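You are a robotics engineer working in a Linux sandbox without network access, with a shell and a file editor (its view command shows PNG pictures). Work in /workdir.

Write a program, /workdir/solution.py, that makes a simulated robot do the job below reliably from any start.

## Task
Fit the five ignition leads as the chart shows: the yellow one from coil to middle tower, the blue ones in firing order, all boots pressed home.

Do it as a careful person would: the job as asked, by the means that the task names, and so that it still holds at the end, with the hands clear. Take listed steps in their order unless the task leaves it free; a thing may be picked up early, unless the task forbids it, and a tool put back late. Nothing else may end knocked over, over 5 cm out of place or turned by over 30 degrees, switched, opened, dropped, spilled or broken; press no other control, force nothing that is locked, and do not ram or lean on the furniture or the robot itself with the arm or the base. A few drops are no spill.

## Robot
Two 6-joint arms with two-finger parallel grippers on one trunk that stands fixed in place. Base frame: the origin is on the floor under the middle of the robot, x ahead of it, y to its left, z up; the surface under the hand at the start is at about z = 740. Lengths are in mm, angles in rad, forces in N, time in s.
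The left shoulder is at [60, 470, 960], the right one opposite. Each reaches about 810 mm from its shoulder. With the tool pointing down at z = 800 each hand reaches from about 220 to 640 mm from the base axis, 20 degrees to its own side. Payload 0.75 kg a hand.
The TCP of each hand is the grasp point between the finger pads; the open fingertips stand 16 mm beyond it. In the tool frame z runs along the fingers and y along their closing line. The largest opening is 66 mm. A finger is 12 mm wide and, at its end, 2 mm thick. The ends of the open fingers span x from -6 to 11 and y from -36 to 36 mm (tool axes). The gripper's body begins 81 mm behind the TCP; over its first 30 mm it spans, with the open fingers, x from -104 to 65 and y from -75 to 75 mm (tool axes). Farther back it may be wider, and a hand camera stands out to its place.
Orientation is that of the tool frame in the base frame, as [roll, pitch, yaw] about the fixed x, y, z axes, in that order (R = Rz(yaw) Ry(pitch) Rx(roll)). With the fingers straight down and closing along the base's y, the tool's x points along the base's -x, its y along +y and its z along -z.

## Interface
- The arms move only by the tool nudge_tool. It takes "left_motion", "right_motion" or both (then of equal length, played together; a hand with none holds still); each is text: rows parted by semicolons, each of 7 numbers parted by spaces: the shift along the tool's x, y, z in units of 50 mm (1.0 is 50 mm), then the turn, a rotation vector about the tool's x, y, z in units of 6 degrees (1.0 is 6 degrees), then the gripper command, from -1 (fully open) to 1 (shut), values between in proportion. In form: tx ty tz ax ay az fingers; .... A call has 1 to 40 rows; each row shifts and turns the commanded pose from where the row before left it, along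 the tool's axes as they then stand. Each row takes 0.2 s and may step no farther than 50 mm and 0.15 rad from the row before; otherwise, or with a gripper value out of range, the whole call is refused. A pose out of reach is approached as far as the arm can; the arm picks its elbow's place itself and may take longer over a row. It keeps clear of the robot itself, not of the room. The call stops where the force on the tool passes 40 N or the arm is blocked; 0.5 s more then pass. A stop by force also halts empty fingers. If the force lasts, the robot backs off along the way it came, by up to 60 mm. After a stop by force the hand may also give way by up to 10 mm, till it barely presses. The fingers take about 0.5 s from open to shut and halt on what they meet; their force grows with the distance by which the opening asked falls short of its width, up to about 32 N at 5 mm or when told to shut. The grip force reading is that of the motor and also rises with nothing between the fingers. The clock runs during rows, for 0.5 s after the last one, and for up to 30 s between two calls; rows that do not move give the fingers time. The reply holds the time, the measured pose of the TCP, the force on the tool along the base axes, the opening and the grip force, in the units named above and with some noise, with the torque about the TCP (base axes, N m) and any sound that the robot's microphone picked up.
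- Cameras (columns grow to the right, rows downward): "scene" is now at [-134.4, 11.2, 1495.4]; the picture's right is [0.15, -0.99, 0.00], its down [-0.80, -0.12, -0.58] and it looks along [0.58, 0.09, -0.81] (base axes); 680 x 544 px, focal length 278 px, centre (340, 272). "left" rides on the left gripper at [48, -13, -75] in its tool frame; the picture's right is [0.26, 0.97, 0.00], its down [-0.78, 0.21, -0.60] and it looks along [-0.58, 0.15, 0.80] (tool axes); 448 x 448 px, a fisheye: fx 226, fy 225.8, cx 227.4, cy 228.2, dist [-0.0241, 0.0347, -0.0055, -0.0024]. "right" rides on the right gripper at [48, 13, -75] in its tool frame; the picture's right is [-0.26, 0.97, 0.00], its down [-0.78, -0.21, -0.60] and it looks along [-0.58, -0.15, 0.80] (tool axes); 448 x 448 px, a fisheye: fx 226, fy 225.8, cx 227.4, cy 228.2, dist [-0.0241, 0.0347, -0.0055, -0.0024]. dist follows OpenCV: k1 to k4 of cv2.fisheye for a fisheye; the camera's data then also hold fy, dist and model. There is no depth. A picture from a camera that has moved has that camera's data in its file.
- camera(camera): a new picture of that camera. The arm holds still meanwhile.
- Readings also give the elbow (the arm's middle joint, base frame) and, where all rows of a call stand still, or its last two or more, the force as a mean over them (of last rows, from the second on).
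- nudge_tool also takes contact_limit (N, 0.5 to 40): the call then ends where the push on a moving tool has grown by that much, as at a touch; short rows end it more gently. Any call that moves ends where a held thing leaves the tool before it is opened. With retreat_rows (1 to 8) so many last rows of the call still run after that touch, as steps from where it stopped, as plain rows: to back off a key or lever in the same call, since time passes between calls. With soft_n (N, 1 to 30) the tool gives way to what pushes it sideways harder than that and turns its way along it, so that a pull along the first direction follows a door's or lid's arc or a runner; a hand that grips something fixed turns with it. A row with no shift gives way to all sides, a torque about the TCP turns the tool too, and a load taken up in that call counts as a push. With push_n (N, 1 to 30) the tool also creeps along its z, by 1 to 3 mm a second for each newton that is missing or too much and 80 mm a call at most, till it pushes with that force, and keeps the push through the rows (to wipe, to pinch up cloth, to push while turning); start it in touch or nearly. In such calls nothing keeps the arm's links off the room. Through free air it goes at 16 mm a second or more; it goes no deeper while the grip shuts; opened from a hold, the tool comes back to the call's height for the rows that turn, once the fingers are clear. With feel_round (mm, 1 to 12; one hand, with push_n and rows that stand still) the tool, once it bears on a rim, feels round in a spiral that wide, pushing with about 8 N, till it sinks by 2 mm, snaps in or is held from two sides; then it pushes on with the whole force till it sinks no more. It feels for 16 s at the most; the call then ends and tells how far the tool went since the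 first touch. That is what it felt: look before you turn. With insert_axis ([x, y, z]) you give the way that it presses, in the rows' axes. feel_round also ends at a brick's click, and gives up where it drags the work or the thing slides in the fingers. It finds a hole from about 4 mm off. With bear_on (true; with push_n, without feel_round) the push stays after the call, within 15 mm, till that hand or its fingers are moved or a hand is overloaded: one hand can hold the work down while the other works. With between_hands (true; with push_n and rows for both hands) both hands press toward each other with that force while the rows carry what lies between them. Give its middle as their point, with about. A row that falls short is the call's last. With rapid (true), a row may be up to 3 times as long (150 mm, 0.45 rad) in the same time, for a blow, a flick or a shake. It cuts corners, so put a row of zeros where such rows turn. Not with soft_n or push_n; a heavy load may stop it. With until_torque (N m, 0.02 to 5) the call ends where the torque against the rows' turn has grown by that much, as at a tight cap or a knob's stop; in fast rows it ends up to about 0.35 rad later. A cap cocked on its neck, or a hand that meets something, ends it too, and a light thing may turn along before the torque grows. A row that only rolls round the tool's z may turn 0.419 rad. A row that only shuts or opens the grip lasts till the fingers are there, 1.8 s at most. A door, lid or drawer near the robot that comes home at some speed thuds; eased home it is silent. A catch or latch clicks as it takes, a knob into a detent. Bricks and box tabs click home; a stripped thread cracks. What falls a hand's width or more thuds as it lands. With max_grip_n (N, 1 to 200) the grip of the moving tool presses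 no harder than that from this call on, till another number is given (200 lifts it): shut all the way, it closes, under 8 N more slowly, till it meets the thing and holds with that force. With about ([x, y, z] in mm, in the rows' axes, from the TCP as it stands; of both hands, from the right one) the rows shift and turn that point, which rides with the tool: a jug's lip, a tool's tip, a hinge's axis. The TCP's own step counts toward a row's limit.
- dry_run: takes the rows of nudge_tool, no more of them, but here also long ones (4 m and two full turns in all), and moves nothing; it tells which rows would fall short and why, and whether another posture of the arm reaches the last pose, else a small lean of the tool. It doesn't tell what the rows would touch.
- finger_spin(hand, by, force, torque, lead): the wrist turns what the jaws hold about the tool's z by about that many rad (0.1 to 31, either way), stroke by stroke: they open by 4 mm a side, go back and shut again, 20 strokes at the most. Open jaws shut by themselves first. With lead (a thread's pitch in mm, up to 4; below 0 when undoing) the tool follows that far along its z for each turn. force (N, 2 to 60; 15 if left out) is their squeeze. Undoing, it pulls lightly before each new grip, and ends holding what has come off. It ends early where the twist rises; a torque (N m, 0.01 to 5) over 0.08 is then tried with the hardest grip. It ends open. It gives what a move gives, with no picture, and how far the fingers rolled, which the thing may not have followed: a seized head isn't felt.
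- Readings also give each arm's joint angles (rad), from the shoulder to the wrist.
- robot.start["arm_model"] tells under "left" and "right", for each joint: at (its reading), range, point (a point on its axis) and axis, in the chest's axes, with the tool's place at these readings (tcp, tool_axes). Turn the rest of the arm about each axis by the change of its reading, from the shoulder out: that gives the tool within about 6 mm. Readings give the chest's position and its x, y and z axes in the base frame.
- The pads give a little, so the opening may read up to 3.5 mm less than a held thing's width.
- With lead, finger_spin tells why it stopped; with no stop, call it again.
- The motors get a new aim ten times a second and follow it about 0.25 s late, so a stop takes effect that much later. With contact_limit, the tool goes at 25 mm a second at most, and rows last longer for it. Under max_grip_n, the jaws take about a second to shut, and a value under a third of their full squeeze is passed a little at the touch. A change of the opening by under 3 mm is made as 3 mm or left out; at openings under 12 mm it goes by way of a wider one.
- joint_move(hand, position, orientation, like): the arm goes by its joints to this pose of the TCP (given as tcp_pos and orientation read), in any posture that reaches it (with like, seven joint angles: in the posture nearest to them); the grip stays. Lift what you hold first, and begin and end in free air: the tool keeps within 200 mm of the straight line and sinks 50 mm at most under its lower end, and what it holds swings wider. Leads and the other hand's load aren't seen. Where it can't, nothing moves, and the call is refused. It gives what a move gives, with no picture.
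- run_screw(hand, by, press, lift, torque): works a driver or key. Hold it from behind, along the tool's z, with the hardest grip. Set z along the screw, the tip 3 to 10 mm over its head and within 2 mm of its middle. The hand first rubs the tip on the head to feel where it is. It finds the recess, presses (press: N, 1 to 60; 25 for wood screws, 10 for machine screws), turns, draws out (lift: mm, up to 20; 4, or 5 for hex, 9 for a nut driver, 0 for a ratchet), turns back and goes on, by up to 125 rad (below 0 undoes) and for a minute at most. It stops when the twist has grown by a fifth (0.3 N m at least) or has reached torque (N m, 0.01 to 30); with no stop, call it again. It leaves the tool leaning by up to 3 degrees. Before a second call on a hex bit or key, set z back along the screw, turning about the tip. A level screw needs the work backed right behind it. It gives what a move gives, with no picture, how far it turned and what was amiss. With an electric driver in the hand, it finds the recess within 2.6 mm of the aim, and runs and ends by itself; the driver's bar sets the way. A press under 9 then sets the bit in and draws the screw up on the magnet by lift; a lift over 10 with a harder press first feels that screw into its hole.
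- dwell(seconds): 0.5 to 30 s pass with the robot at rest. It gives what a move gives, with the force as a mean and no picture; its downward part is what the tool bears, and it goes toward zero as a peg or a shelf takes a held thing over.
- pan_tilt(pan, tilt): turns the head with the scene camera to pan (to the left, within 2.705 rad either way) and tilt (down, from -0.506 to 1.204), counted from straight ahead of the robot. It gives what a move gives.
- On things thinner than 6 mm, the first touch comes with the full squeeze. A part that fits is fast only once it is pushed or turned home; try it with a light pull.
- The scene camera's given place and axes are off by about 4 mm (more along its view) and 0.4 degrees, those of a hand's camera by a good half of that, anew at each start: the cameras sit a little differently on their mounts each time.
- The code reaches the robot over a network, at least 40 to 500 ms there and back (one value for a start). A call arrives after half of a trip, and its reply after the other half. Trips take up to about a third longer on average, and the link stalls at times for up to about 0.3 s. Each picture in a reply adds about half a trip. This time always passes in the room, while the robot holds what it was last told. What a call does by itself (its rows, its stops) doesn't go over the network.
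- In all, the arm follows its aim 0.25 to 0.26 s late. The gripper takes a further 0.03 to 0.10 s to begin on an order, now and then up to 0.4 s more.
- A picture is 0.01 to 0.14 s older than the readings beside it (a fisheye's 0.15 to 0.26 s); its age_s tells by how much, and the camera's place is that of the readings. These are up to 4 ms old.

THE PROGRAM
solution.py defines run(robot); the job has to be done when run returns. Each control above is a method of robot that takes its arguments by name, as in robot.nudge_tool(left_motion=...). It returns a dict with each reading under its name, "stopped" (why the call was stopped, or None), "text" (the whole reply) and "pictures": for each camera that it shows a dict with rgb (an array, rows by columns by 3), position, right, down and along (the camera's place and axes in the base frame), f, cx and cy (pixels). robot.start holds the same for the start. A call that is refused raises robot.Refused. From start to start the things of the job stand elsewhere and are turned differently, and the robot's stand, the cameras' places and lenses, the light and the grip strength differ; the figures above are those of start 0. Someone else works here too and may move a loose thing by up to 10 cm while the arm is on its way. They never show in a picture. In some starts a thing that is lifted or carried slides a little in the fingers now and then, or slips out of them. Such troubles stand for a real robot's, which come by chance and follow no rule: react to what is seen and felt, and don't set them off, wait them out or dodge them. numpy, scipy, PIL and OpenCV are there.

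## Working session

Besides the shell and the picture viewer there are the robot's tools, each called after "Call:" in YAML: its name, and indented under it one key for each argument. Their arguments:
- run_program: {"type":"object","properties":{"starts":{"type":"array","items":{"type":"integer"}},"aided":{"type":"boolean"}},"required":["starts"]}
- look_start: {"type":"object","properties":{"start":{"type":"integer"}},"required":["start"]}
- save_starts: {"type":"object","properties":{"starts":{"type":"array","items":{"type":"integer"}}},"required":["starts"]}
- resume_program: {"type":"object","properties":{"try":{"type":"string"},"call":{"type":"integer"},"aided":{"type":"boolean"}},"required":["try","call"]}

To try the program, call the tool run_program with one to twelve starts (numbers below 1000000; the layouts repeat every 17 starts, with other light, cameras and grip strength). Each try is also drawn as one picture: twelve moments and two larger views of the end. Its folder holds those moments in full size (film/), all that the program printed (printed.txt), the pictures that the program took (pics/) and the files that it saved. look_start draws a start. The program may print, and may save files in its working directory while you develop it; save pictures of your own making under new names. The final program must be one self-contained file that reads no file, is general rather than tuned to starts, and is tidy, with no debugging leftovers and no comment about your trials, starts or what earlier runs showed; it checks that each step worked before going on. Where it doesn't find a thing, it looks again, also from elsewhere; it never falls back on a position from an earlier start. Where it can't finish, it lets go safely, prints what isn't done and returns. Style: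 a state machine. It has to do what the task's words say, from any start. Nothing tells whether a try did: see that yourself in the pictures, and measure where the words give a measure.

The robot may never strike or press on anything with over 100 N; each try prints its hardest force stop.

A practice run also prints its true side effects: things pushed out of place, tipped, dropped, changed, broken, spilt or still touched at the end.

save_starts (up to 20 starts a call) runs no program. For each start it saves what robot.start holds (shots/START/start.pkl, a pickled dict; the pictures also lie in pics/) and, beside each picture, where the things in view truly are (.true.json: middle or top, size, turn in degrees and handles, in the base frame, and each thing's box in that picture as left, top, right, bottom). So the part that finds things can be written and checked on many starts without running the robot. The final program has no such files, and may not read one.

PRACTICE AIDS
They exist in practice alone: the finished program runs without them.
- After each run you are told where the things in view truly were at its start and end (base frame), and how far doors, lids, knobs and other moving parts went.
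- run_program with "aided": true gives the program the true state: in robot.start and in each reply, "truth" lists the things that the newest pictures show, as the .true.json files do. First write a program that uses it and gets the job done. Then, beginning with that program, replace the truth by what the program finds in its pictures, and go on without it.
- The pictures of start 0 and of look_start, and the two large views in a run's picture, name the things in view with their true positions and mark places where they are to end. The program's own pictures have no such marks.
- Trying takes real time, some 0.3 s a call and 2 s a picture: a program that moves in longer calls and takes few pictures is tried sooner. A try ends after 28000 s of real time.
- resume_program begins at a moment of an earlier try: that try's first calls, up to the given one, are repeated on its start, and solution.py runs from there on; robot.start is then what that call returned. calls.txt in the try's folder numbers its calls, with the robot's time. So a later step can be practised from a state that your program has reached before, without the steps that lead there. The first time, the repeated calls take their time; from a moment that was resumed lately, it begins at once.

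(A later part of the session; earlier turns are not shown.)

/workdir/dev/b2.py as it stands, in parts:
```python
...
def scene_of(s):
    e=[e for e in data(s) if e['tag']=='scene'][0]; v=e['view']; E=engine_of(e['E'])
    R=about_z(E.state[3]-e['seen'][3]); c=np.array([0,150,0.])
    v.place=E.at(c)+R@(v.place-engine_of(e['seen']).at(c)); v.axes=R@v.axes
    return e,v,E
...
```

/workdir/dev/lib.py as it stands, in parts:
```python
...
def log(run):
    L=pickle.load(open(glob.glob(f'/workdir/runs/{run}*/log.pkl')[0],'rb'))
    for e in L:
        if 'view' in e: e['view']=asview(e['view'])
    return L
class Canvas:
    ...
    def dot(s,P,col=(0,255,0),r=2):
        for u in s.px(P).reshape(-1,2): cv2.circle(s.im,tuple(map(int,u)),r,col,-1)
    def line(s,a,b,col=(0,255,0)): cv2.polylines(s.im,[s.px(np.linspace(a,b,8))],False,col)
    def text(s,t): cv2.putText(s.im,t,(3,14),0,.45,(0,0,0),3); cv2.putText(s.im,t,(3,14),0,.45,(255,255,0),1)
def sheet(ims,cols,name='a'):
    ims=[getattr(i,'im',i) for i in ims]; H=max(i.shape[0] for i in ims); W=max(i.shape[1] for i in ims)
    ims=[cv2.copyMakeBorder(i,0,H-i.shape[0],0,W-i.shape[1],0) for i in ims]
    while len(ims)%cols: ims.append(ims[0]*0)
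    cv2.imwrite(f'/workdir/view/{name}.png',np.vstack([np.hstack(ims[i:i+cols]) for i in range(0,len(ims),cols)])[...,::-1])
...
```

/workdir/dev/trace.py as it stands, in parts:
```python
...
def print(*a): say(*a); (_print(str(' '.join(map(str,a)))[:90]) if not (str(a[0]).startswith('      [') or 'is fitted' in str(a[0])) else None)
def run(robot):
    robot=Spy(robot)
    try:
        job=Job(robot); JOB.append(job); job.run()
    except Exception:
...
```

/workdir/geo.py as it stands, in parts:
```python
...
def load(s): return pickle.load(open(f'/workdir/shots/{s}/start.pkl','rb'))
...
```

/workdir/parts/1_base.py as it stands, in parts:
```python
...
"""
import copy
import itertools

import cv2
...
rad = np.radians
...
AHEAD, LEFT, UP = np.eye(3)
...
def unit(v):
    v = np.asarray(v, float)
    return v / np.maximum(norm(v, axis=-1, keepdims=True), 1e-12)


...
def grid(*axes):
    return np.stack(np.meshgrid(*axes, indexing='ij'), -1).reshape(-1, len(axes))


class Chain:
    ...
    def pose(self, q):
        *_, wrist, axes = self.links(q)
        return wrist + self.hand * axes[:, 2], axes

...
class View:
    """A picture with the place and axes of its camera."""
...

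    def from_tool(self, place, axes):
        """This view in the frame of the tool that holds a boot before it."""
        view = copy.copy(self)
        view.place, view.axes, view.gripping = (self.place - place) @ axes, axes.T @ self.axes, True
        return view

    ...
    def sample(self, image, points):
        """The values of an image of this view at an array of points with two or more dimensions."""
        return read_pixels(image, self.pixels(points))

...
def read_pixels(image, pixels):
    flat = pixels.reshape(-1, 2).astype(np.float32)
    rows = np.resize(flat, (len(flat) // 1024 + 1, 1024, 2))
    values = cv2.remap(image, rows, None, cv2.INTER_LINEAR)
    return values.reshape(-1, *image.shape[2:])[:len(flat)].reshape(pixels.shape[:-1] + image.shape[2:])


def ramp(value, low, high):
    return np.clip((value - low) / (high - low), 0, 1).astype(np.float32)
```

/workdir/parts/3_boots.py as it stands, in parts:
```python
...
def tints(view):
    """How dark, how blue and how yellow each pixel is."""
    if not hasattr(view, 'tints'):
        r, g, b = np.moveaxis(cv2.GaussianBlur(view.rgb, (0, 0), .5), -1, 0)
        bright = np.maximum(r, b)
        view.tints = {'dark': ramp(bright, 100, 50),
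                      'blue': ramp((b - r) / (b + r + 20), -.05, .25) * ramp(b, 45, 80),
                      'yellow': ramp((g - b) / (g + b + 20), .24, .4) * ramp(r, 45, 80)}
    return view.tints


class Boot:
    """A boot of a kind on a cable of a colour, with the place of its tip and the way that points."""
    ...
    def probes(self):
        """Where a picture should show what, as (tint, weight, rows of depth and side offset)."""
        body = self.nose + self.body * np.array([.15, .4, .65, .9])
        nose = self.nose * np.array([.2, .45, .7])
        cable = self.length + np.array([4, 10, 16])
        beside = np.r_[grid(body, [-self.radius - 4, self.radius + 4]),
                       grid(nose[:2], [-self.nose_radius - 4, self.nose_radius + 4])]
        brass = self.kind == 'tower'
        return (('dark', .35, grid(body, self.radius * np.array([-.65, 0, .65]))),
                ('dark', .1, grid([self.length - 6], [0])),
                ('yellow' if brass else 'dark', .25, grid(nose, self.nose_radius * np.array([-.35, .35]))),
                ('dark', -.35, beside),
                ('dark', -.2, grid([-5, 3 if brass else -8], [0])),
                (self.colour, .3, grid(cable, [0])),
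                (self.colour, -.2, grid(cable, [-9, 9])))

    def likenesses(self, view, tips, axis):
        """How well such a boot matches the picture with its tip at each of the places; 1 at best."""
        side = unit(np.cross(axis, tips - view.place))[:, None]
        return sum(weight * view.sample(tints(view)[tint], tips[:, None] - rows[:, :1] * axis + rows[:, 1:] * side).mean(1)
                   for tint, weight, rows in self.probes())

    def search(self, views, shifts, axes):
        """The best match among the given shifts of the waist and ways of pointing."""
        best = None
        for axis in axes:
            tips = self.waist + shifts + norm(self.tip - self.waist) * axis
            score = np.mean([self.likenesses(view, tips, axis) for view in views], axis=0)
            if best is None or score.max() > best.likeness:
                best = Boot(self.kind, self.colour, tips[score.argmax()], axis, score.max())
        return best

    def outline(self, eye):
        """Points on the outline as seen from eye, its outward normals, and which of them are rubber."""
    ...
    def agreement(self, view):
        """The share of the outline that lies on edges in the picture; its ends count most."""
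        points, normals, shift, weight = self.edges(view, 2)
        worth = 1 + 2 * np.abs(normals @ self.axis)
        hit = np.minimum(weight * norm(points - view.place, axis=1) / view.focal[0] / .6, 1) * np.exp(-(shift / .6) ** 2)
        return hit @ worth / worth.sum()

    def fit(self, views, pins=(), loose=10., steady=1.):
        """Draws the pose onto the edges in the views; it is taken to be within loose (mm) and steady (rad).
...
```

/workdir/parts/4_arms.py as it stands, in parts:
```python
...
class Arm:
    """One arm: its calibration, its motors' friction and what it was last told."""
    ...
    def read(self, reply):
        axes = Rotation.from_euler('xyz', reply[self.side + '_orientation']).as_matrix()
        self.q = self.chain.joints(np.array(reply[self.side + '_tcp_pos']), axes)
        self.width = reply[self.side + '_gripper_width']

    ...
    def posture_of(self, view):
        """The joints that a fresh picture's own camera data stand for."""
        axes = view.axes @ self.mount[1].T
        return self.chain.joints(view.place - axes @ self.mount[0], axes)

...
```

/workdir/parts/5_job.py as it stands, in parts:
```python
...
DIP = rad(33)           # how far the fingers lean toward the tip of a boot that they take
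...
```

View /workdir/view/a.png

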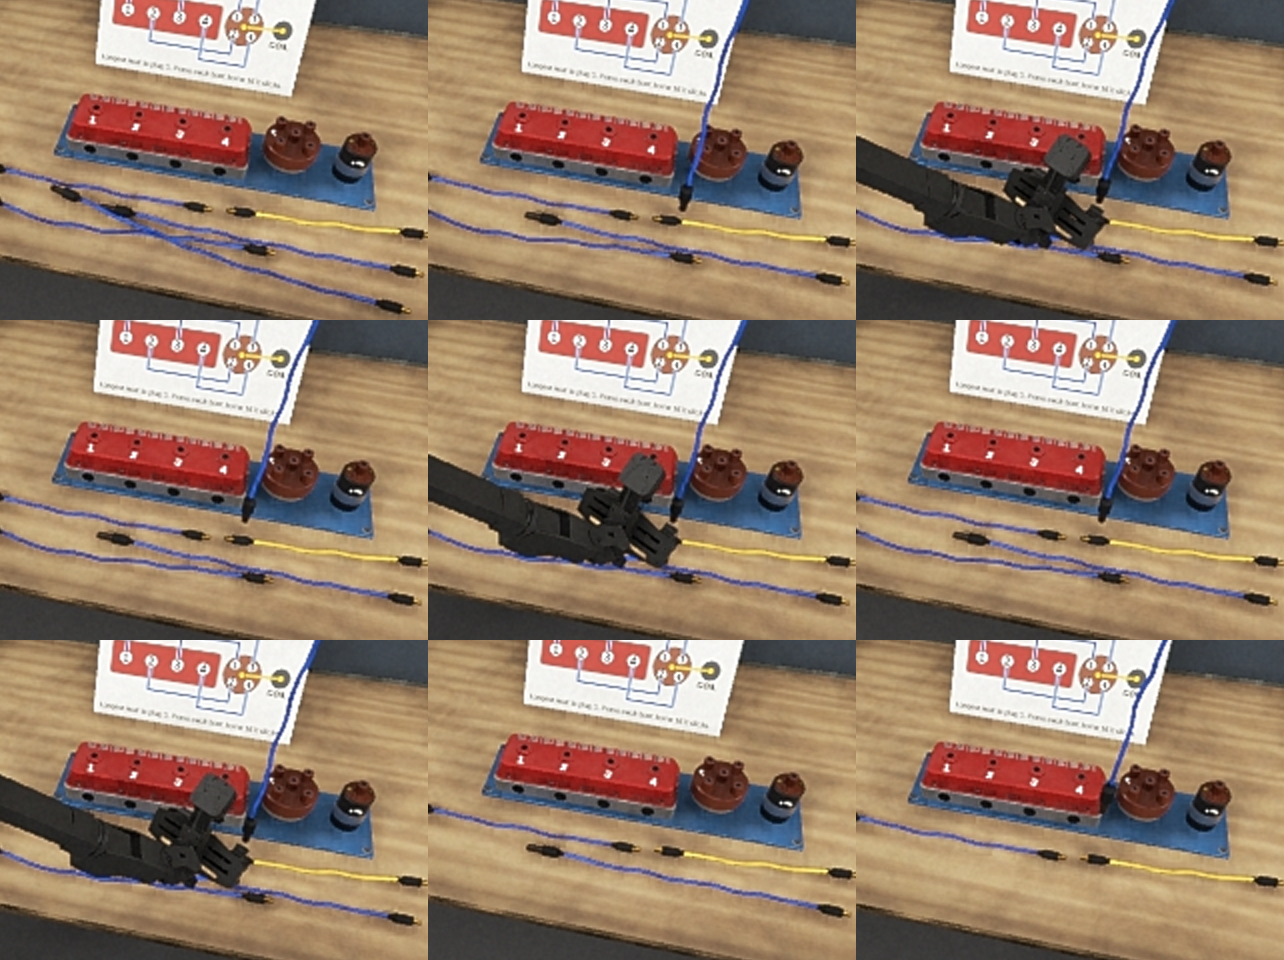

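```bash
cd /workdir && ls runs/021_start2/pics | tr '\n' ' ' | cut -c1-1200; cat mp.py; sed -n 40,90p runs/021_start2/calls.txt | cut -c1-90
```

```text
000_left.json 000_left.png 000_right.json 000_right.png 000_scene.json 000_scene.png 002_scene.json 002_scene.png 004_left.json 004_left.png 007_left.json 007_left.png 009_left.json 009_left.png 012_left.json 012_left.png 015_left.json 015_left.png 019_right.json 019_right.png 021_right.json 021_right.png 024_right.json 024_right.png 027_right.json 027_right.png 030_right.json 030_right.png 034_scene.json 034_scene.png 037_right.json 037_right.png 039_right.json 039_right.png 056_scene.json 056_scene.png 058_left.json 058_left.png 061_left.json 061_left.png 063_left.json 063_left.png 064_scene.json 064_scene.png 074_scene.json 074_scene.png 076_left.json 076_left.png 078_left.json 078_left.png 081_left.json 081_left.png 082_scene.json 082_scene.png 092_scene.json 092_scene.png 094_left.json 094_left.png 096_left.json 096_left.png 099_left.json 099_left.png 100_scene.json 100_scene.png 112_scene.json 112_scene.png 114_right.json 114_right.png 116_right.json 116_right.png 132_scene.json 132_scene.png 134_left.json 134_left.png 135_scene.json 135_scene.png 144_scene.json 144_scene.png 146_left.json 146_left.png 147_scene.json 147_scene.png 156_scene.json 156_scene.png 158_left.json 15
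import sys,cv2,numpy as np,glob,os
# mp.py dir scale cols names...
d=sys.argv[1]; sc=float(sys.argv[2]); cols=int(sys.argv[3]); ims=[]
for n in sys.argv[4:]:
    crop=None
    if ':' in n: n,c=n.split(':'); crop=[int(v) for v in c.split(',')]
    f=sorted(glob.glob(f'{d}/{n}*.png'))[0]; im=cv2.imread(f)
    if crop: im=im[crop[1]:crop[3],crop[0]:crop[2]]
    im=cv2.resize(im,None,fx=sc,fy=sc,interpolation=cv2.INTER_CUBIC if sc>=1 else cv2.INTER_AREA); cv2.putText(im,os.path.basename(f)[:-4],(3,16),0,.55,(0,255,255),1); ims.append(im)
H=max(i.shape[0] for i in ims); W=max(i.shape[1] for i in ims)
ims=[cv2.copyMakeBorder(i,0,H-i.shape[0],0,W-i.shape[1],0) for i in ims]
while len(ims)%cols: ims.append(ims[0]*0)
cv2.imwrite('/workdir/view/a.png',np.vstack([np.hstack(ims[i:i+cols]) for i in range(0,len(ims),cols)]))
40 98.4 s nudge_tool
41 107.3 s nudge_tool
42 109.1 s nudge_tool
43 109.4 s camera
44 115.1 s nudge_tool
45 115.5 s camera
46 117.3 s dwell
47 117.7 s camera
48 120.7 s nudge_tool
49 121.0 s camera
50 121.7 s camera
51 123.7 s dwell
52 125.3 s nudge_tool
53 127.8 s nudge_tool
54 133.0 s nudge_tool
55 138.0 s nudge_tool
56 147.1 s nudge_tool
57 148.8 s nudge_tool
58 149.2 s camera
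59 154.7 s nudge_tool
60 155.1 s camera
61 156.9 s dwell
62 157.2 s camera
63 160.3 s nudge_tool
64 160.6 s camera
65 161.3 s camera
66 163.2 s dwell
67 164.9 s nudge_tool
68 167.3 s nudge_tool
69 172.6 s nudge_tool
70 177.7 s nudge_tool
71 186.8 s nudge_tool
72 188.4 s nudge_tool
73 188.8 s camera
74 194.5 s nudge_tool
75 194.8 s camera
76 196.7 s dwell
77 197.0 s camera
78 200.1 s nudge_tool
79 200.4 s camera
80 201.1 s camera
81 203.0 s dwell
82 204.7 s nudge_tool
83 207.1 s nudge_tool
84 212.5 s nudge_tool
85 221.4 s nudge_tool
86 222.6 s nudge_tool
87 224.9 s nudge_tool
88 227.3 s nudge_tool
89 232.2 s nudge_tool
90 232.6 s camera
```

View /workdir/runs/021_start2/film.png

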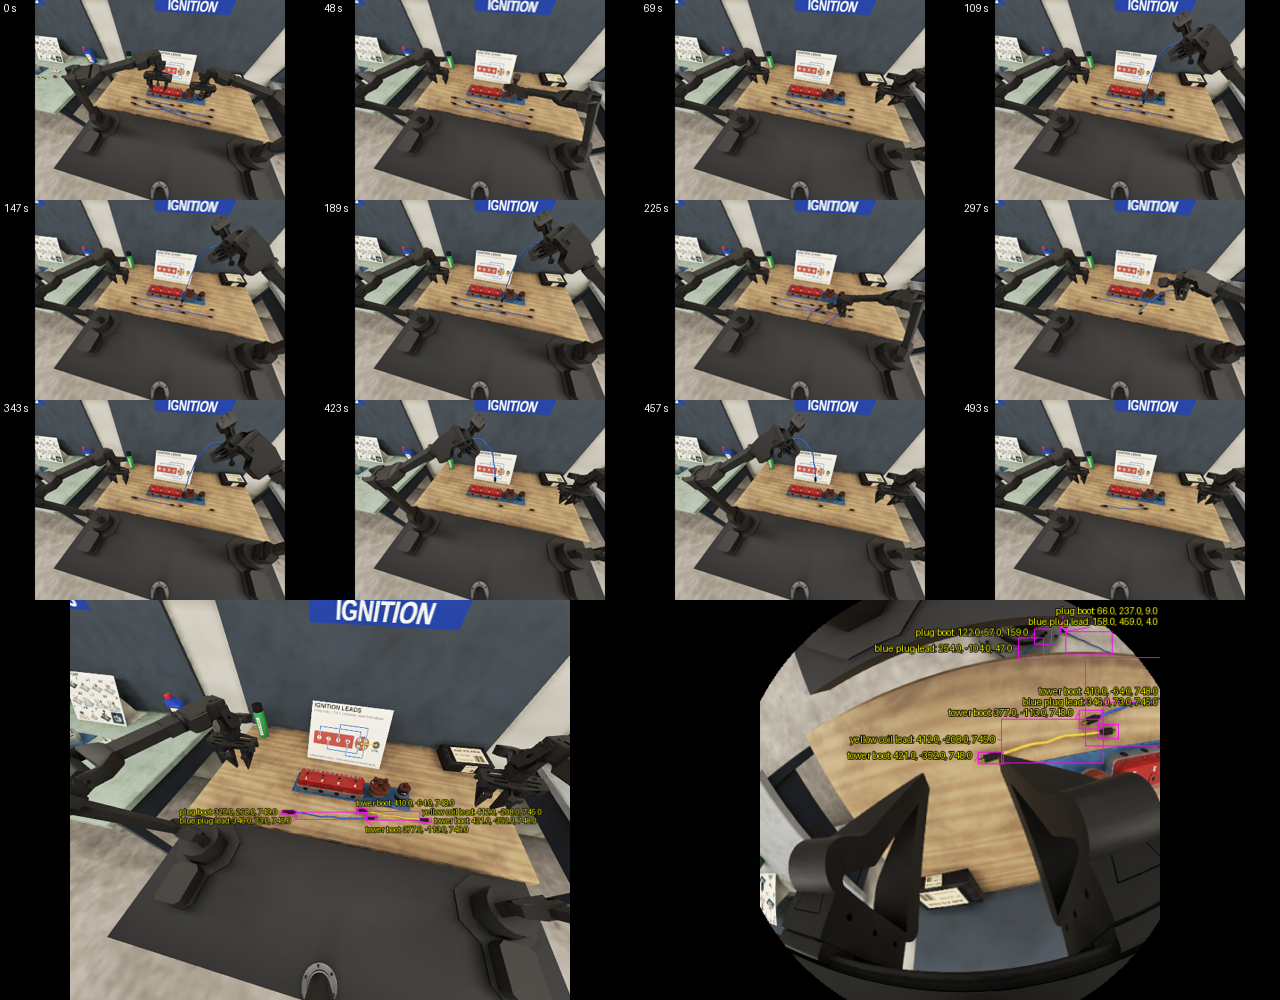

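```bash
cd /workdir && python3 mp.py runs/021_start2/pics 0.9 3 058_left 061_left 063_left 076_left 081_left 134_left; grep -v 'nudge miss' runs/021_start0/trace.txt | cut -c1-150 | awk '/lead 4/{p=1} p' | head -90
```

```text
== choose ['lead 4'] call 488 t 907.8
   chose right tower [333.   -80.   748.74] 26 bend 44
== pick ['lead 4'] call 490 t 912.8
   lying [331.5  -77.79 747.4 ] 0.79 crowd 0.0
   lying [331.6  -77.55 747.32] 0.86 crowd 0.0
   grip right 14.3 [ 1.84  1.42 19.88] 21.6
== hang ['lead 4'] call 504 t 935.5
== catch ['lead 4'] call 508 t 949.6
   hung [-6.    4.8  14.94] [-0.04  0.1  -0.99] 0.88 ([370.0, 39.0, 860.0], -40.0, 5)
   grip left 17.8 [2.03 0.36 4.32] 33.1
== turn_over ['lead 4'] call 518 t 967.8
== catch ['lead 4'] call 521 t 978.6
catch: the hanging boot is not clear to see
   bends [77, 110] [(array([ 370.61,  119.13, 1088.47]), 17.5), (array([341.68, -78.42, 882.8 ]), 66.1)]
== recover ['lead 4'] call 528 t 984.8
== hang ['lead 4'] call 532 t 996.3
== catch ['lead 4'] call 536 t 1010.7
catch: the hanging boot is not clear to see
== give_up ['lead 4'] call 542 t 1020.9
== lay_down ['lead 4'] call 542 t 1020.9
not done: lead 4
```

View /workdir/view/a.png

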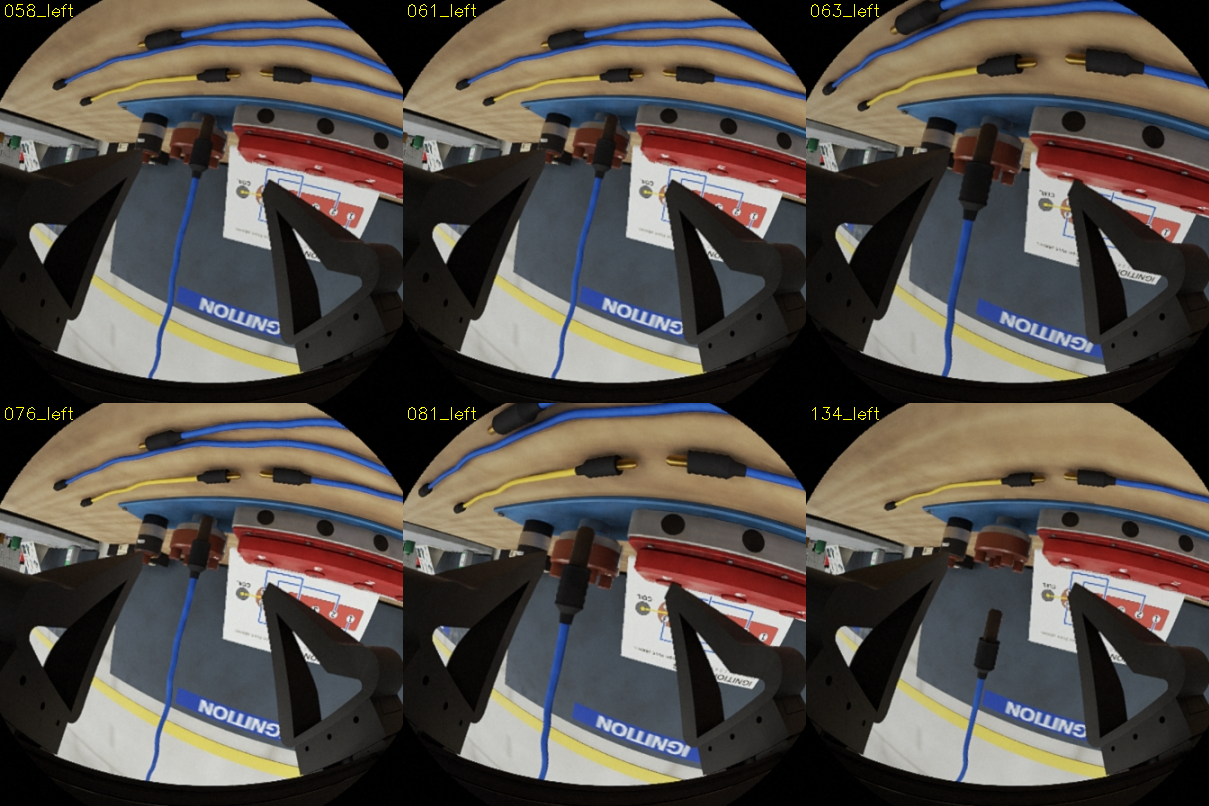

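```bash
cd /workdir && grep -v 'nudge miss' runs/021_start0/trace.txt | cut -c1-130 | awk '/lead 2/{p=1} /lead 4/{p=0} p' | grep -v 'lying\|spot' | head -70; for s in 0 1; do grep 'SEATED\|feel_in' runs/021_start$s/trace.txt | cut -c1-80 | sed 's/tip-hole along.side.z//'; done
```

```text
== choose ['lead 2'] call 330 t 576.8
   chose right tower [ 475.5  -345.    748.74] 18 bend 86
== pick ['lead 2'] call 332 t 583.2
   grip right 14.7 [ 1.73 -0.17  9.34] 5.4
== hang ['lead 2'] call 345 t 606.5
== catch ['lead 2'] call 349 t 622.6
   hung [ 0.7  -4.49  0.36] [ 0.    0.01 -1.  ] 0.84 ([375.0, -14.0, 845.0], -179.0, 2)
   grip left 17.5 [1.77 0.34 4.12] 33.1
== turn_over ['lead 2'] call 358 t 638.7
== catch ['lead 2'] call 361 t 650.0
catch: no boot hangs where the length of the lead would put it
   bends [69, 103] [(array([ 372.64,  159.59, 1179.52]), 17.5), (array([305.97, -29.27, 881.82]), 65.5)]
== recover ['lead 2'] call 364 t 652.8
== hang ['lead 2'] call 368 t 664.1
== catch ['lead 2'] call 372 t 679.3
catch: no boot hangs where the length of the lead would put it
   bends [68, 103] [(array([ 371.06,  159.93, 1183.42]), 17.5), (array([305.76, -29.32, 883.04]), 65.5)]
== recover ['lead 2'] call 375 t 685.1
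== hang ['lead 2'] call 379 t 696.5
== catch ['lead 2'] call 383 t 711.4
catch: no boot hangs where the length of the lead would put it
   bends [68, 103] [(array([ 371.95,  159.21, 1182.93]), 17.5), (array([305.77, -28.56, 883.73]), 65.5)]
== recover ['lead 2'] call 386 t 717.2
== lay_down ['lead 2'] call 389 t 723.4
== choose ['lead 2'] call 393 t 741.2
   chose left plug [315.   255.   748.74] 32 bend 114
== pick ['lead 2'] call 395 t 746.0
      [400] ["left hand out of reach, approached as far as the arm can: row 3 (row 3: the arm would meet the robot's body; short b
pick: an arm fell short
   bends [115, 100] [(array([310.2 , 249.69, 802.35]), 33.9), (array([ 300.16, -379.72, 1052.06]), 65.5)]
== recover ['lead 2'] call 401 t 758.2
== choose ['lead 2'] call 405 t 765.6
   chose right tower [400.   -77.   748.74] 32 bend 79
== pick ['lead 2'] call 407 t 772.5
   grip right 14.7 [ 1.62  1.21 10.05] 31.6
== hang ['lead 2'] call 424 t 802.6
== catch ['lead 2'] call 428 t 818.4
   hung [ 45.4  -21.07   9.06] [ 0.11  0.02 -0.99] 0.81 ([421.0, -30.0, 854.0], -102.0, 11)
   grip left 17.5 [ 3.38 -0.06  4.11] 32.7
== carry ['lead 2'] call 442 t 840.5
== seat_first ['lead 2'] call 444 t 846.1
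   seat tower 2 0
   gauge [26.69 -0.52 24.54] 30.8 0.62
   gauge [26.69 -0.52 24.54] 30.8 0.51
   feel_in True nudges 13
      [463] ['heard: snap']
   SEATED tower 2 right tip-hole along/side/z [  0.8    0.97 -14.44] axis [-0.01  0.01 -1.  ]
== seat_second ['lead 2'] call 468 t 881.6
   seat plug 2 0
   gauge [38.11  0.2  28.24] 38.2 0.69
   gauge [38.11  0.2  28.24] 38.2 0.74
   feel_in True nudges 11
      [484] ['heard: snap']
   SEATED plug 2 left tip-hole along/side/z [ -0.2   -0.32 -28.21] axis [ 0.  0. -1.]
lead 2 is fitted
   feel_in True nudges 9
   SEATED tower 1 right  [  0.22   0.63 -13.98] axis [-0.  
   feel_in True nudges 11
   SEATED plug 1 left  [  0.01  -0.9  -28.52] axis [ 0. -0.
   feel_in True nudges 15
   SEATED tower 3 right  [  0.51   0.31 -14.23] axis [ 0.  
   feel_in True nudges 14
   SEATED plug 3 left  [ -0.97  -0.61 -28.1 ] axis [-0. -0.
   feel_in False nudges 15
   feel_in True nudges 8
   SEATED middle tower right  [  0.54   0.43 -14.04] axis [
   feel_in True nudges 9
   SEATED coil right  [  2.14  -0.36 -15.02] axis [-0.01 -0
   feel_in True nudges 13
   SEATED tower 2 right  [  0.8    0.97 -14.44] axis [-0.01
   feel_in True nudges 11
   SEATED plug 2 left  [ -0.2   -0.32 -28.21] axis [ 0.  0.
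   feel_in True nudges 18
   SEATED tower 1 right  [ -0.21   0.7  -14.21] axis [-0.  
   feel_in True nudges 24
   SEATED plug 1 left  [ -0.21   0.1  -28.33] axis [-0.01  
   feel_in True nudges 12
   SEATED tower 3 right  [ -0.3    0.63 -13.81] axis [-0.01
   feel_in True nudges 14
   SEATED plug 3 left  [ -0.1    0.41 -28.16] axis [-0.  0.
   feel_in False nudges 16
   feel_in True nudges 12
   SEATED middle tower right  [ -0.69   0.48 -13.83] axis [
   feel_in False nudges 17
   feel_in False nudges 16
   feel_in True nudges 17
   SEATED coil right  [ -1.08  -0.65 -13.83] axis [-0.01 -0
   feel_in False nudges 15
   feel_in False nudges 18
   feel_in True nudges 15
   SEATED tower 2 right  [ -1.06   1.16 -14.75] axis [ 0.  
   feel_in True nudges 12
   SEATED plug 2 left  [ -0.84  -0.18 -27.95] axis [-0. -0.
   feel_in True nudges 20
   SEATED tower 4 right  [ -0.4    0.69 -13.97] axis [-0.  
   feel_in True nudges 13
   SEATED plug 4 left  [ -0.12   0.63 -28.82] axis [-0.01  
```

```bash
cd /workdir && awk '/seat coil/{p=1} /SEATED/{if(p)exit} p' runs/021_start1/trace.txt | cut -c1-130 | sed 's/nudge miss//' | head -48; grep -h "robot's body" runs/021_start0/trace.txt; grep -n 'held thing\|40 N' runs/021_start0/trace.txt | cut -c1-100
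```

```text
   seat coil 70
   gauge [25.58 -0.15 21.77] 33.7 0.66
   spot coil [(0.92, array([0.36, 0.39, 0.  ]))]
   gauge [25.58 -0.15 21.77] 33.7 0.72
       [1.63 0.8  0.8 ] F 0 [2.6, -1.6, 5.1] [ 1.85 -1.65  1.31] 
       [1.31 0.86 2.66] F 0 [0.1, 0.2, 7.4] [ 1.89 -1.34 -0.51] 
       [1.45 0.81 4.48] F 0 [2.5, 0.2, 8.1] [ 2.03 -1.49 -0.49] 
       [1.96 2.22 4.46] F 0 [1.1, 1.6, 7.4] [ 2.03 -1.49 -0.49] 
       [ 1.34 -0.61  4.33] F 0 [1.5, -4.2, 10.4] [ 2.21 -1.85 -0.62] 
       [3.18 0.76 4.56] F 0 [5.0, -1.4, 8.4] [ 2.63 -1.93 -0.51] 
       [1.07 1.4  4.4 ] F 0 [-18.7, -1.3, 10.3] [ 2.29 -2.04 -0.6 ] 
       [2.9  3.68 4.58] F 0 [2.9, 2.4, 7.9] [ 2.32 -1.87 -0.48] 
       [ 1.46 -1.84  4.29] F 0 [2.6, -5.3, 11.1] [ 2.76 -2.09 -0.62] 
       [ 3.2  -0.15  4.85] F 0 [2.4, -3.5, 9.2] [ 3.43 -2.09 -0.21] 
       [1.09 3.34 4.36] F 0 [-0.9, 3.4, 6.9] [ 2.97 -1.51 -0.29] 
       [2.56 5.02 4.02] F 0 [5.2, 4.8, 6.7] [ 2.07 -1.12 -0.7 ] 
       [ 1.89 -1.53  4.81] F 0 [-16.5, -6.4, 8.7] [ 4.42 -2.63 -0.37] 
   feel_in False nudges 17
   gauge [25.74  0.01 20.99] 32.9 0.74
       [ 1.22 -0.15  3.09] F 0 [-7.5, -1.3, 4.0] [ 0.91 -1.65  3.61] 
       [0.67 0.29 0.93] F 0 [3.1, -0.4, 4.9] [ 1.1  -1.04  0.06] 
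       [0.67 0.18 4.17] F 0 [-1.1, -1.2, 6.6] [ 1.   -0.95 -0.25] 
       [0.81 1.37 4.48] F 0 [3.5, 2.7, 8.1] [ 0.73 -0.83 -0.25] 
       [ 0.68 -1.12  4.51] F 0 [-15.1, -3.7, 8.0] [ 1.35 -1.4  -0.21] 
       [ 2.69 -0.01  4.4 ] F 0 [10.0, -1.5, 8.9] [ 1.88 -1.7  -0.25] 
       [0.89 1.22 4.65] F 0 [-19.3, -3.5, 10.2] [ 2.2  -2.13 -0.07] 
       [3.09 3.56 4.43] F 0 [4.8, 3.4, 10.8] [ 2.33 -2.23 -0.09] 
       [ 1.58 -1.63  4.5 ] F 0 [-15.7, -6.6, 8.4] [ 2.72 -2.38 -0.06] 
       [ 3.37 -0.34  4.22] F 0 [8.3, -0.4, 8.3] [ 3.25 -2.43 -0.29] 
       [1.86 3.08 4.41] F 0 [0.5, 3.1, 8.8] [ 3.01 -2.36 -0.32] 
       [2.25 3.16 4.51] F 0 [7.5, 6.0, 7.9] [ 0.24 -1.44 -0.25] 
       [ 0.38 -4.61  4.12] F 0 [-16.6, -10.3, 10.4] [ 1.07 -1.97 -0.6 ] 
   feel_in False nudges 16
seat_second: the boot does not go into coil
   bends [101, 93] [(array([ 298.28,  382.51, 1053.11]), 28.8), (array([ 532.84, -292.81,  879.74]), 14.7)]
== recover ['coil lead'] call 330 t 527.6
== seat_second ['coil lead'] call 333 t 534.0
   seat coil 70
   gauge [25.74  0.01 20.99] 32.9 0.69
   spot coil [(0.88, array([0.28, 0.24, 0.  ]))]
   gauge [25.74  0.01 20.99] 32.9 0.8
       [-0.44 -0.05  0.47] F 0 [3.3, -0.4, 4.5] [0.24 0.27 0.99] 
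       [ 0.48 -0.39  2.83] F 0 [-15.7, -4.3, 9.3] [ 0.28 -0.8  -0.66] 
       [ 0.71 -0.56  4.51] F 0 [-19.7, -5.1, 9.5] [ 0.27 -1.14 -0.62] 
       [0.97 0.47 4.21] F 0 [4.0, -3.0, 10.6] [ 0.04 -1.13 -0.85] 
       [ 0.25 -2.32  4.41] F 0 [-19.4, -6.7, 10.0] [-0.16 -1.08 -0.93] 
       [ 1.83 -1.65  4.32] F 0 [2.2, -4.5, 11.0] [-0.29 -1.18 -1.08] 
       [-0.49 -0.96  4.15] F 0 [-16.2, -6.2, 9.7] [-0.5  -1.22 -1.39] 
      [400] ["left hand out of reach, approached as far as the arm can: row 3 (row 3: the arm would meet the robot's body; short by 9.0 mm and 0.0 rad)"]
108:      [177] ['stopped in row 3 (left hand): the force on the tool passed its limit at 40 N (the 
109:seat_second: stopped in row 3 (left hand): the force on the tool passed its limit at 40 N (the r
144:      [218] ['stopped in row 8 (right hand): the held thing left the tool; the commanded pose is
145:pick: stopped in row 8 (right hand): the held thing left the tool; the commanded pose is now the
```

```bash
cd /workdir && ls runs/021_start0/pics | grep right.png | tail -16 | tr '\n' ' '; awk '/seat plug 3/{p=1} /== choose/{if(p)exit} p' runs/021_start0/trace.txt | cut -c1-130 | sed 's/nudge miss//' | head -24
```

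```text
372_right.png 400_right.png 411_right.png 422_right.png 446_right.png 448_right.png 484_right.png 486_right.png 530_right.png 532_right.png 561_right.png 563_right.png 565_right.png 576_right.png 578_right.png 580_right.png    seat plug 3 0
   gauge [43.33  0.32 31.58] 32.0 0.76
   spot plug 3 [(0.94, array([-0.58, -0.46,  0.  ]))]
   gauge [43.33  0.32 31.58] 32.0 0.81
       [0.57 0.41 0.5 ] F 0 [2.4, -2.8, 4.0] [ 0.23 -0.27  1.02] 
       [0.7  0.01 0.49] F 0 [-11.2, 16.8, 4.2] [ 0.23 -0.13 -2.98] 
       [ 0.54 -0.63  4.36] F 0 [-2.8, 3.0, 9.2] [ 0.59 -0.67 -3.07] 
       [ 1.94 -0.43  4.14] F 0 [0.7, -5.8, 8.7] [ 0.49 -0.58 -3.37] 
       [-0.85 -0.51  4.26] F 0 [-19.5, 18.8, 9.1] [ 0.44 -0.56 -3.58] 
       [ 0.82 -2.03  4.25] F 0 [-0.8, -6.6, 9.1] [ 0.82 -0.65 -3.78] 
       [2.38 0.7  4.49] F 0 [-19.3, 21.6, 8.9] [ 2.08 -0.93 -3.77] 
       [ 4.23 -0.13  2.54] F 0 [16.6, -18.4, -4.0] [ 1.13 -0.66 -5.7 ] 
       [ 4.12 -0.03  4.36] F 0 [14.9, -14.1, -3.5] [ 1.03 -0.65 -5.8 ] 
       [-0.75 -0.92  4.18] F 0 [-20.0, 22.5, 9.2] [ 1.99 -1.13 -6.09] 
       [ 0.7  -1.32  0.23] F 0 [2.1, -4.9, 5.2] [  1.72  -0.65 -10.35] 
       [-0.18 -0.34  1.31] F 0 [-16.6, 18.8, 7.0] [  1.64  -0.99 -13.54] 
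       [-0.09 -0.21  4.2 ] F 0 [-18.9, 17.7, 10.0] [  1.86  -0.96 -13.82] 
       [3.09 0.74 3.35] F 0 [5.2, -4.7, 5.8] [  1.47  -0.95 -14.93] 
       [5.33 0.11 3.32] F 0 [18.7, -19.9, -4.5] [  1.08  -0.61 -16.05] 
      [177] ['stopped in row 3 (left hand): the force on the tool passed its limit at 40 N (the readings are from after the stop);
seat_second: stopped in row 3 (left hand): the force on the tool passed its limit at 40 N (the readings are from after the stop); 
   bends [69, 101] [(array([522.68,  66.31, 855.57]), 17.1), (array([ 298.5 , -382.83, 1053.26]), 28.7)]
== recover ['lead 3'] call 178 t 317.3
== seat_second ['lead 3'] call 181 t 323.2
```

```bash
cd /workdir && python3 mp.py runs/021_start0/pics 0.9 3 400_right 411_right 422_right 561_right 565_right 580_right; awk '/== pick ..lead 4/{p=1} /== hang/{if(p)exit} p' runs/021_start0/trace.txt | cut -c1-130 | sed 's/nudge miss//' | head -24; sed -n '358,364p' runs/021_start0/calls.txt
```

```text
== pick ['lead 4'] call 490 t 912.8
   lying [331.5  -77.79 747.4 ] 0.79 crowd 0.0
   lying [331.6  -77.55 747.32] 0.86 crowd 0.0
       [1.96 2.7  4.17] F 0 [6.4, 11.3, -6.1]  click
   grip right 14.3 [ 1.84  1.42 19.88] 21.6
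358 638.7 s nudge_tool
359 646.0 s nudge_tool
360 647.7 s nudge_tool
361 650.0 s nudge_tool
362 652.8 s nudge_tool
363 652.9 s camera
364 653.4 s camera
```

View /workdir/view/a.png

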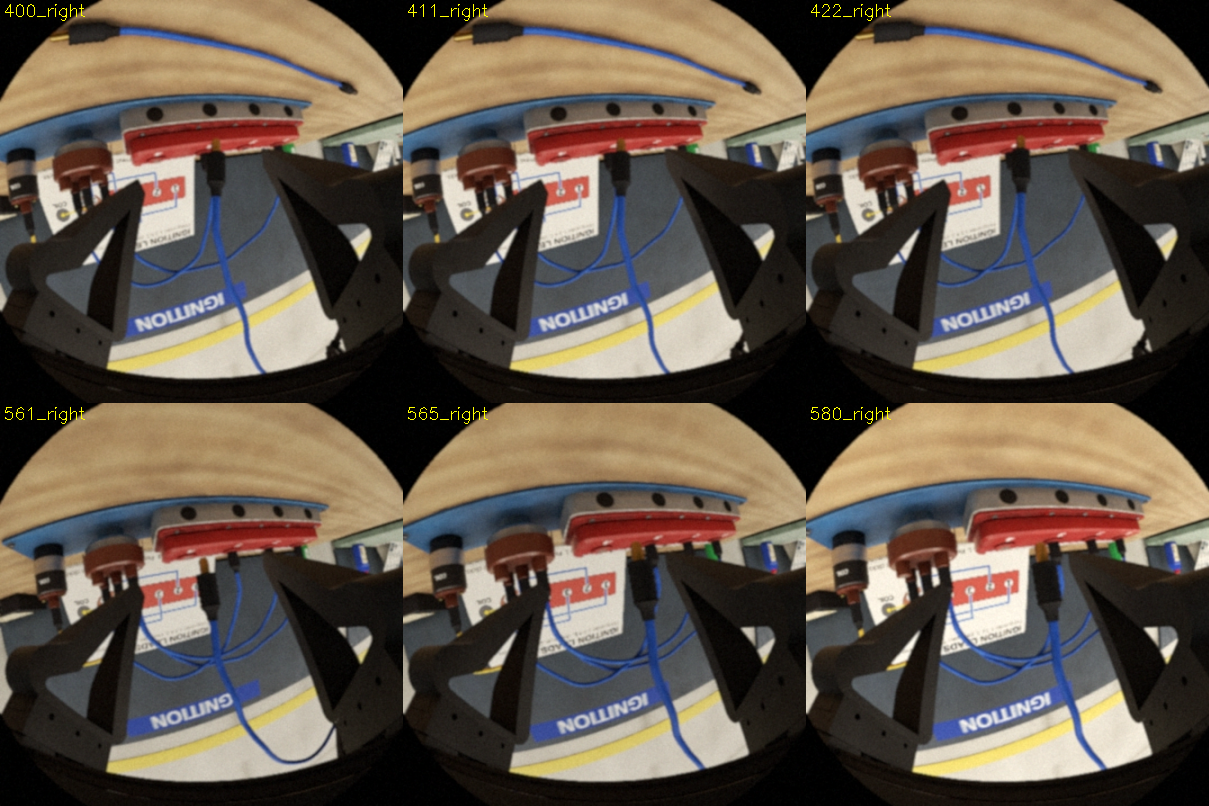

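```bash
cd /workdir && python3 - <<'EOF'
p='parts/3_boots.py'; s=open(p).read()
s=s.replace('''    """How dark, how blue and how yellow each pixel is."""''','''    """How dark, how blue and how yellow each pixel is, from 0 to 1."""''')
s=s.replace("'blue': ramp((b - r) / (b + r + 20), -.05, .25) * ramp(b, 45, 80),","'blue': ramp((b - r) / (b + r + 20), .14, .36) * ramp(b, 40, 70),")
s=s.replace("'yellow': ramp((g - b) / (g + b + 20), .24, .4) * ramp(r, 45, 80)}","'yellow': ramp((g - b) / (g + b + 20), .22, .38) * ramp(r, 35, 65)}")
a=s.index("        side = unit(np.cross(axis, tips - view.place))[:, None]"); b=s.index("    def search(self")
s=s[:a]+'''        side = unit(np.cross(axis, tips - view.place))[:, None]
        score, rubber = 0, None
        for tint, weight, rows in self.probes():
            pixels = view.pixels(tips[:, None] - rows[:, :1] * axis + rows[:, 1:] * side)
            value = read_pixels(tints(view)[tint], pixels)
            if rubber is None:
                rubber = read_pixels(view.level, pixels).mean(1, keepdims=True)
            elif tint == 'dark' and weight < 0:     # a dark ground does no harm if the boot is darker still
                value *= ramp(read_pixels(view.level, pixels) - rubber, .65, .2)
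            score = score + weight * value.mean(1)
        return score

'''+s[b:]
s=s.replace('''        """Where a picture should show what, as (tint, weight, rows of depth and side offset)."""''','''        """Where a picture should show what, as (tint, weight, rows of depth and side offset); the body first."""''')
open(p,'w').write(s)
p='parts/1_base.py'; s=open(p).read()
s=s.replace('''    def from_tool(self''','''    @functools.cached_property
    def level(self):
        """The logarithm of each pixel's brightness."""
        return np.log(cv2.GaussianBlur(self.rgb.max(2), (0, 0), .7) + 6)

    def from_tool(self''').replace("import copy\n","import copy\nimport functools\n")
open(p,'w').write(s)
EOF
cd dev; cat b2.py; cat > h1.py <<'EOF'
from lib import *
import json
def pic(f):
    d=json.load(open(f[:-4]+'.json')); d['rgb']=cv2.imread(f)[...,::-1]; return View(d)
st=pickle.load(open('/workdir/shots/0/start.pkl','rb')); arms={s:Arm(s,st) for s in ('left','right')}
ims=[]
for run in sys.argv[1:]:
  for f in sorted(glob.glob(f'/workdir/runs/{run}*/pics/*t.png')):
    side='left' if 'left' in f else 'right'; a=arms[side]; v=pic(f); q=a.posture_of(v); p,ax=a.pose(q)
    if abs(ax[2,2]+np.sin(DIP))>.08 or p[0]>400 or ax[2,0]>-.7: continue
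    h=unit(ax[:,2]*[1,1,0]); best=None
    for kind,col in ((('plug','blue') if side=='left' else ('tower','blue')),('tower','yellow')):
        B=Boot(kind,col,p,-UP); B.tip+=p+65*h-15*UP-B.waist
        sw=np.linspace(-55,55,45); t=time.time(); F=B.search([v],grid(sw,sw,np.linspace(-45,45,37)),[-UP]); l=F.likeness; F=F.fit([v],steady=rad(8))
        if best is None or F.likeness>best[0].likeness: best=F,l,time.time()-t
    F=best[0]; c=Canvas(v,1,F.waist,(70,70),1.5); c.dot(F.outline(v.place)[0],r=0); c.text('%.2f %.2f %.2f'%(best[1],F.likeness,F.agreement(v))); ims.append(c)
print(len(ims),best[2]); sheet(ims[:72],9)
EOF
python3 h1.py 021_start2 021_start0 021_start1
```

```text
from lib import *
def scene_of(s):
    e=[e for e in data(s) if e['tag']=='scene'][0]; v=e['view']; E=engine_of(e['E'])
    R=about_z(E.state[3]-e['seen'][3]); c=np.array([0,150,0.])
    v.place=E.at(c)+R@(v.place-engine_of(e['seen']).at(c)); v.axes=R@v.axes
    return e,v,E
if __name__=='__main__':
  for s in range(17):
    e,v,E=scene_of(s); t=time.time(); M=TableMap(v,E); T=[b for b in e['truth'] if 'boot' in b['name']]; C=np.array([b['centre'] for b in T])
    def who(b):
        d=norm(C-b.at(b.length/2),axis=1); k=d.argmin(); return '%s%d%s'%('PT'[k%2],k//2+1,'' if b.kind in T[k]['name'] and (b.colour=='yellow')==(k>7) else '!!'),d[k]
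    print(s,len(T),len(M.boots),' '.join('%s:%.2f/%.0f/c%.1f'%(who(b)[0],b.likeness,who(b)[1],crowding(v,b)) for b in sorted(M.boots,key=who)))
    print('     ',[(l,['%s %.2f'%(who(b)[0],c) for c,b in M.ends_of(l,list(CABLES)) if c>.03]) for l in ('lead 1','lead 4')],'%.1fs'%(time.time()-t))
59 0.3259389400482178
```

View /workdir/view/a.png

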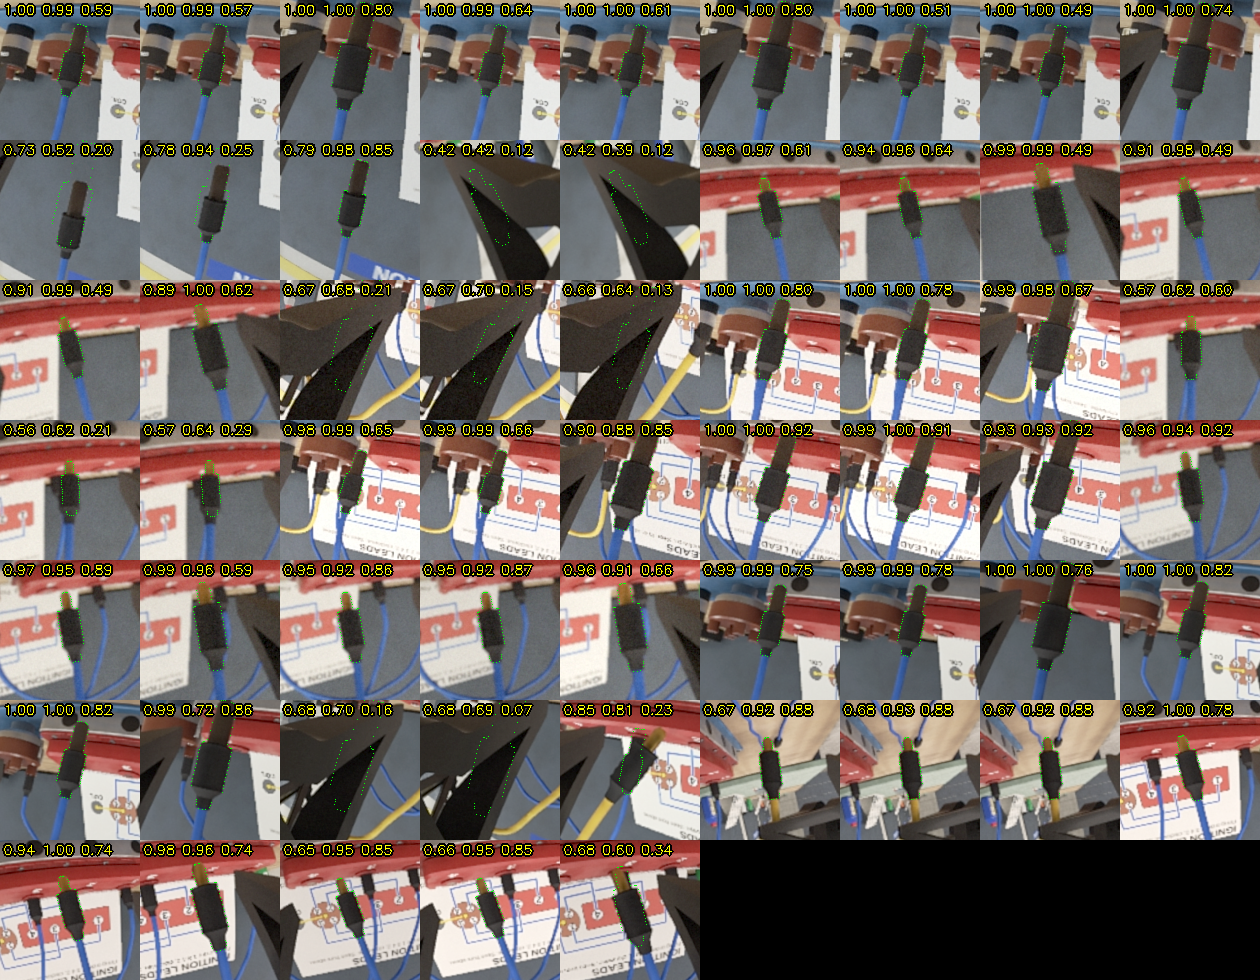

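```bash
cd /workdir/dev && cat > t1.py <<'EOF'
from b2 import *
ims=[]
for s,z in ((0,740),(5,740),(0,833)):
    e,v,E=scene_of(s); xs=np.arange(900,-100,-2.5); ys=np.arange(900,-900,-2.5)
    im=v.sample(v.rgb,grid(xs,ys,[z]).reshape(len(xs),len(ys),3)); im=(255*(im/255)**.6).astype(np.uint8).copy()
    for x in range(0,900,100): cv2.line(im,(0,int((900-x)/2.5)),(12,int((900-x)/2.5)),(0,255,0)); cv2.line(im,(355,int((900-x)/2.5)),(365,int((900-x)/2.5)),(0,255,0)); cv2.putText(im,str(x),(14,int((900-x)/2.5)+4),0,.35,(0,255,0))
    for y in range(-800,900,200): cv2.line(im,(int((900-y)/2.5),0),(int((900-y)/2.5),400),(0,255,0)); cv2.putText(im,str(y),(int((900-y)/2.5)+2,12),0,.35,(0,255,0))
    ims.append(im)
sheet(ims,2)
EOF
python3 t1.py
```

```text
(no output)
```

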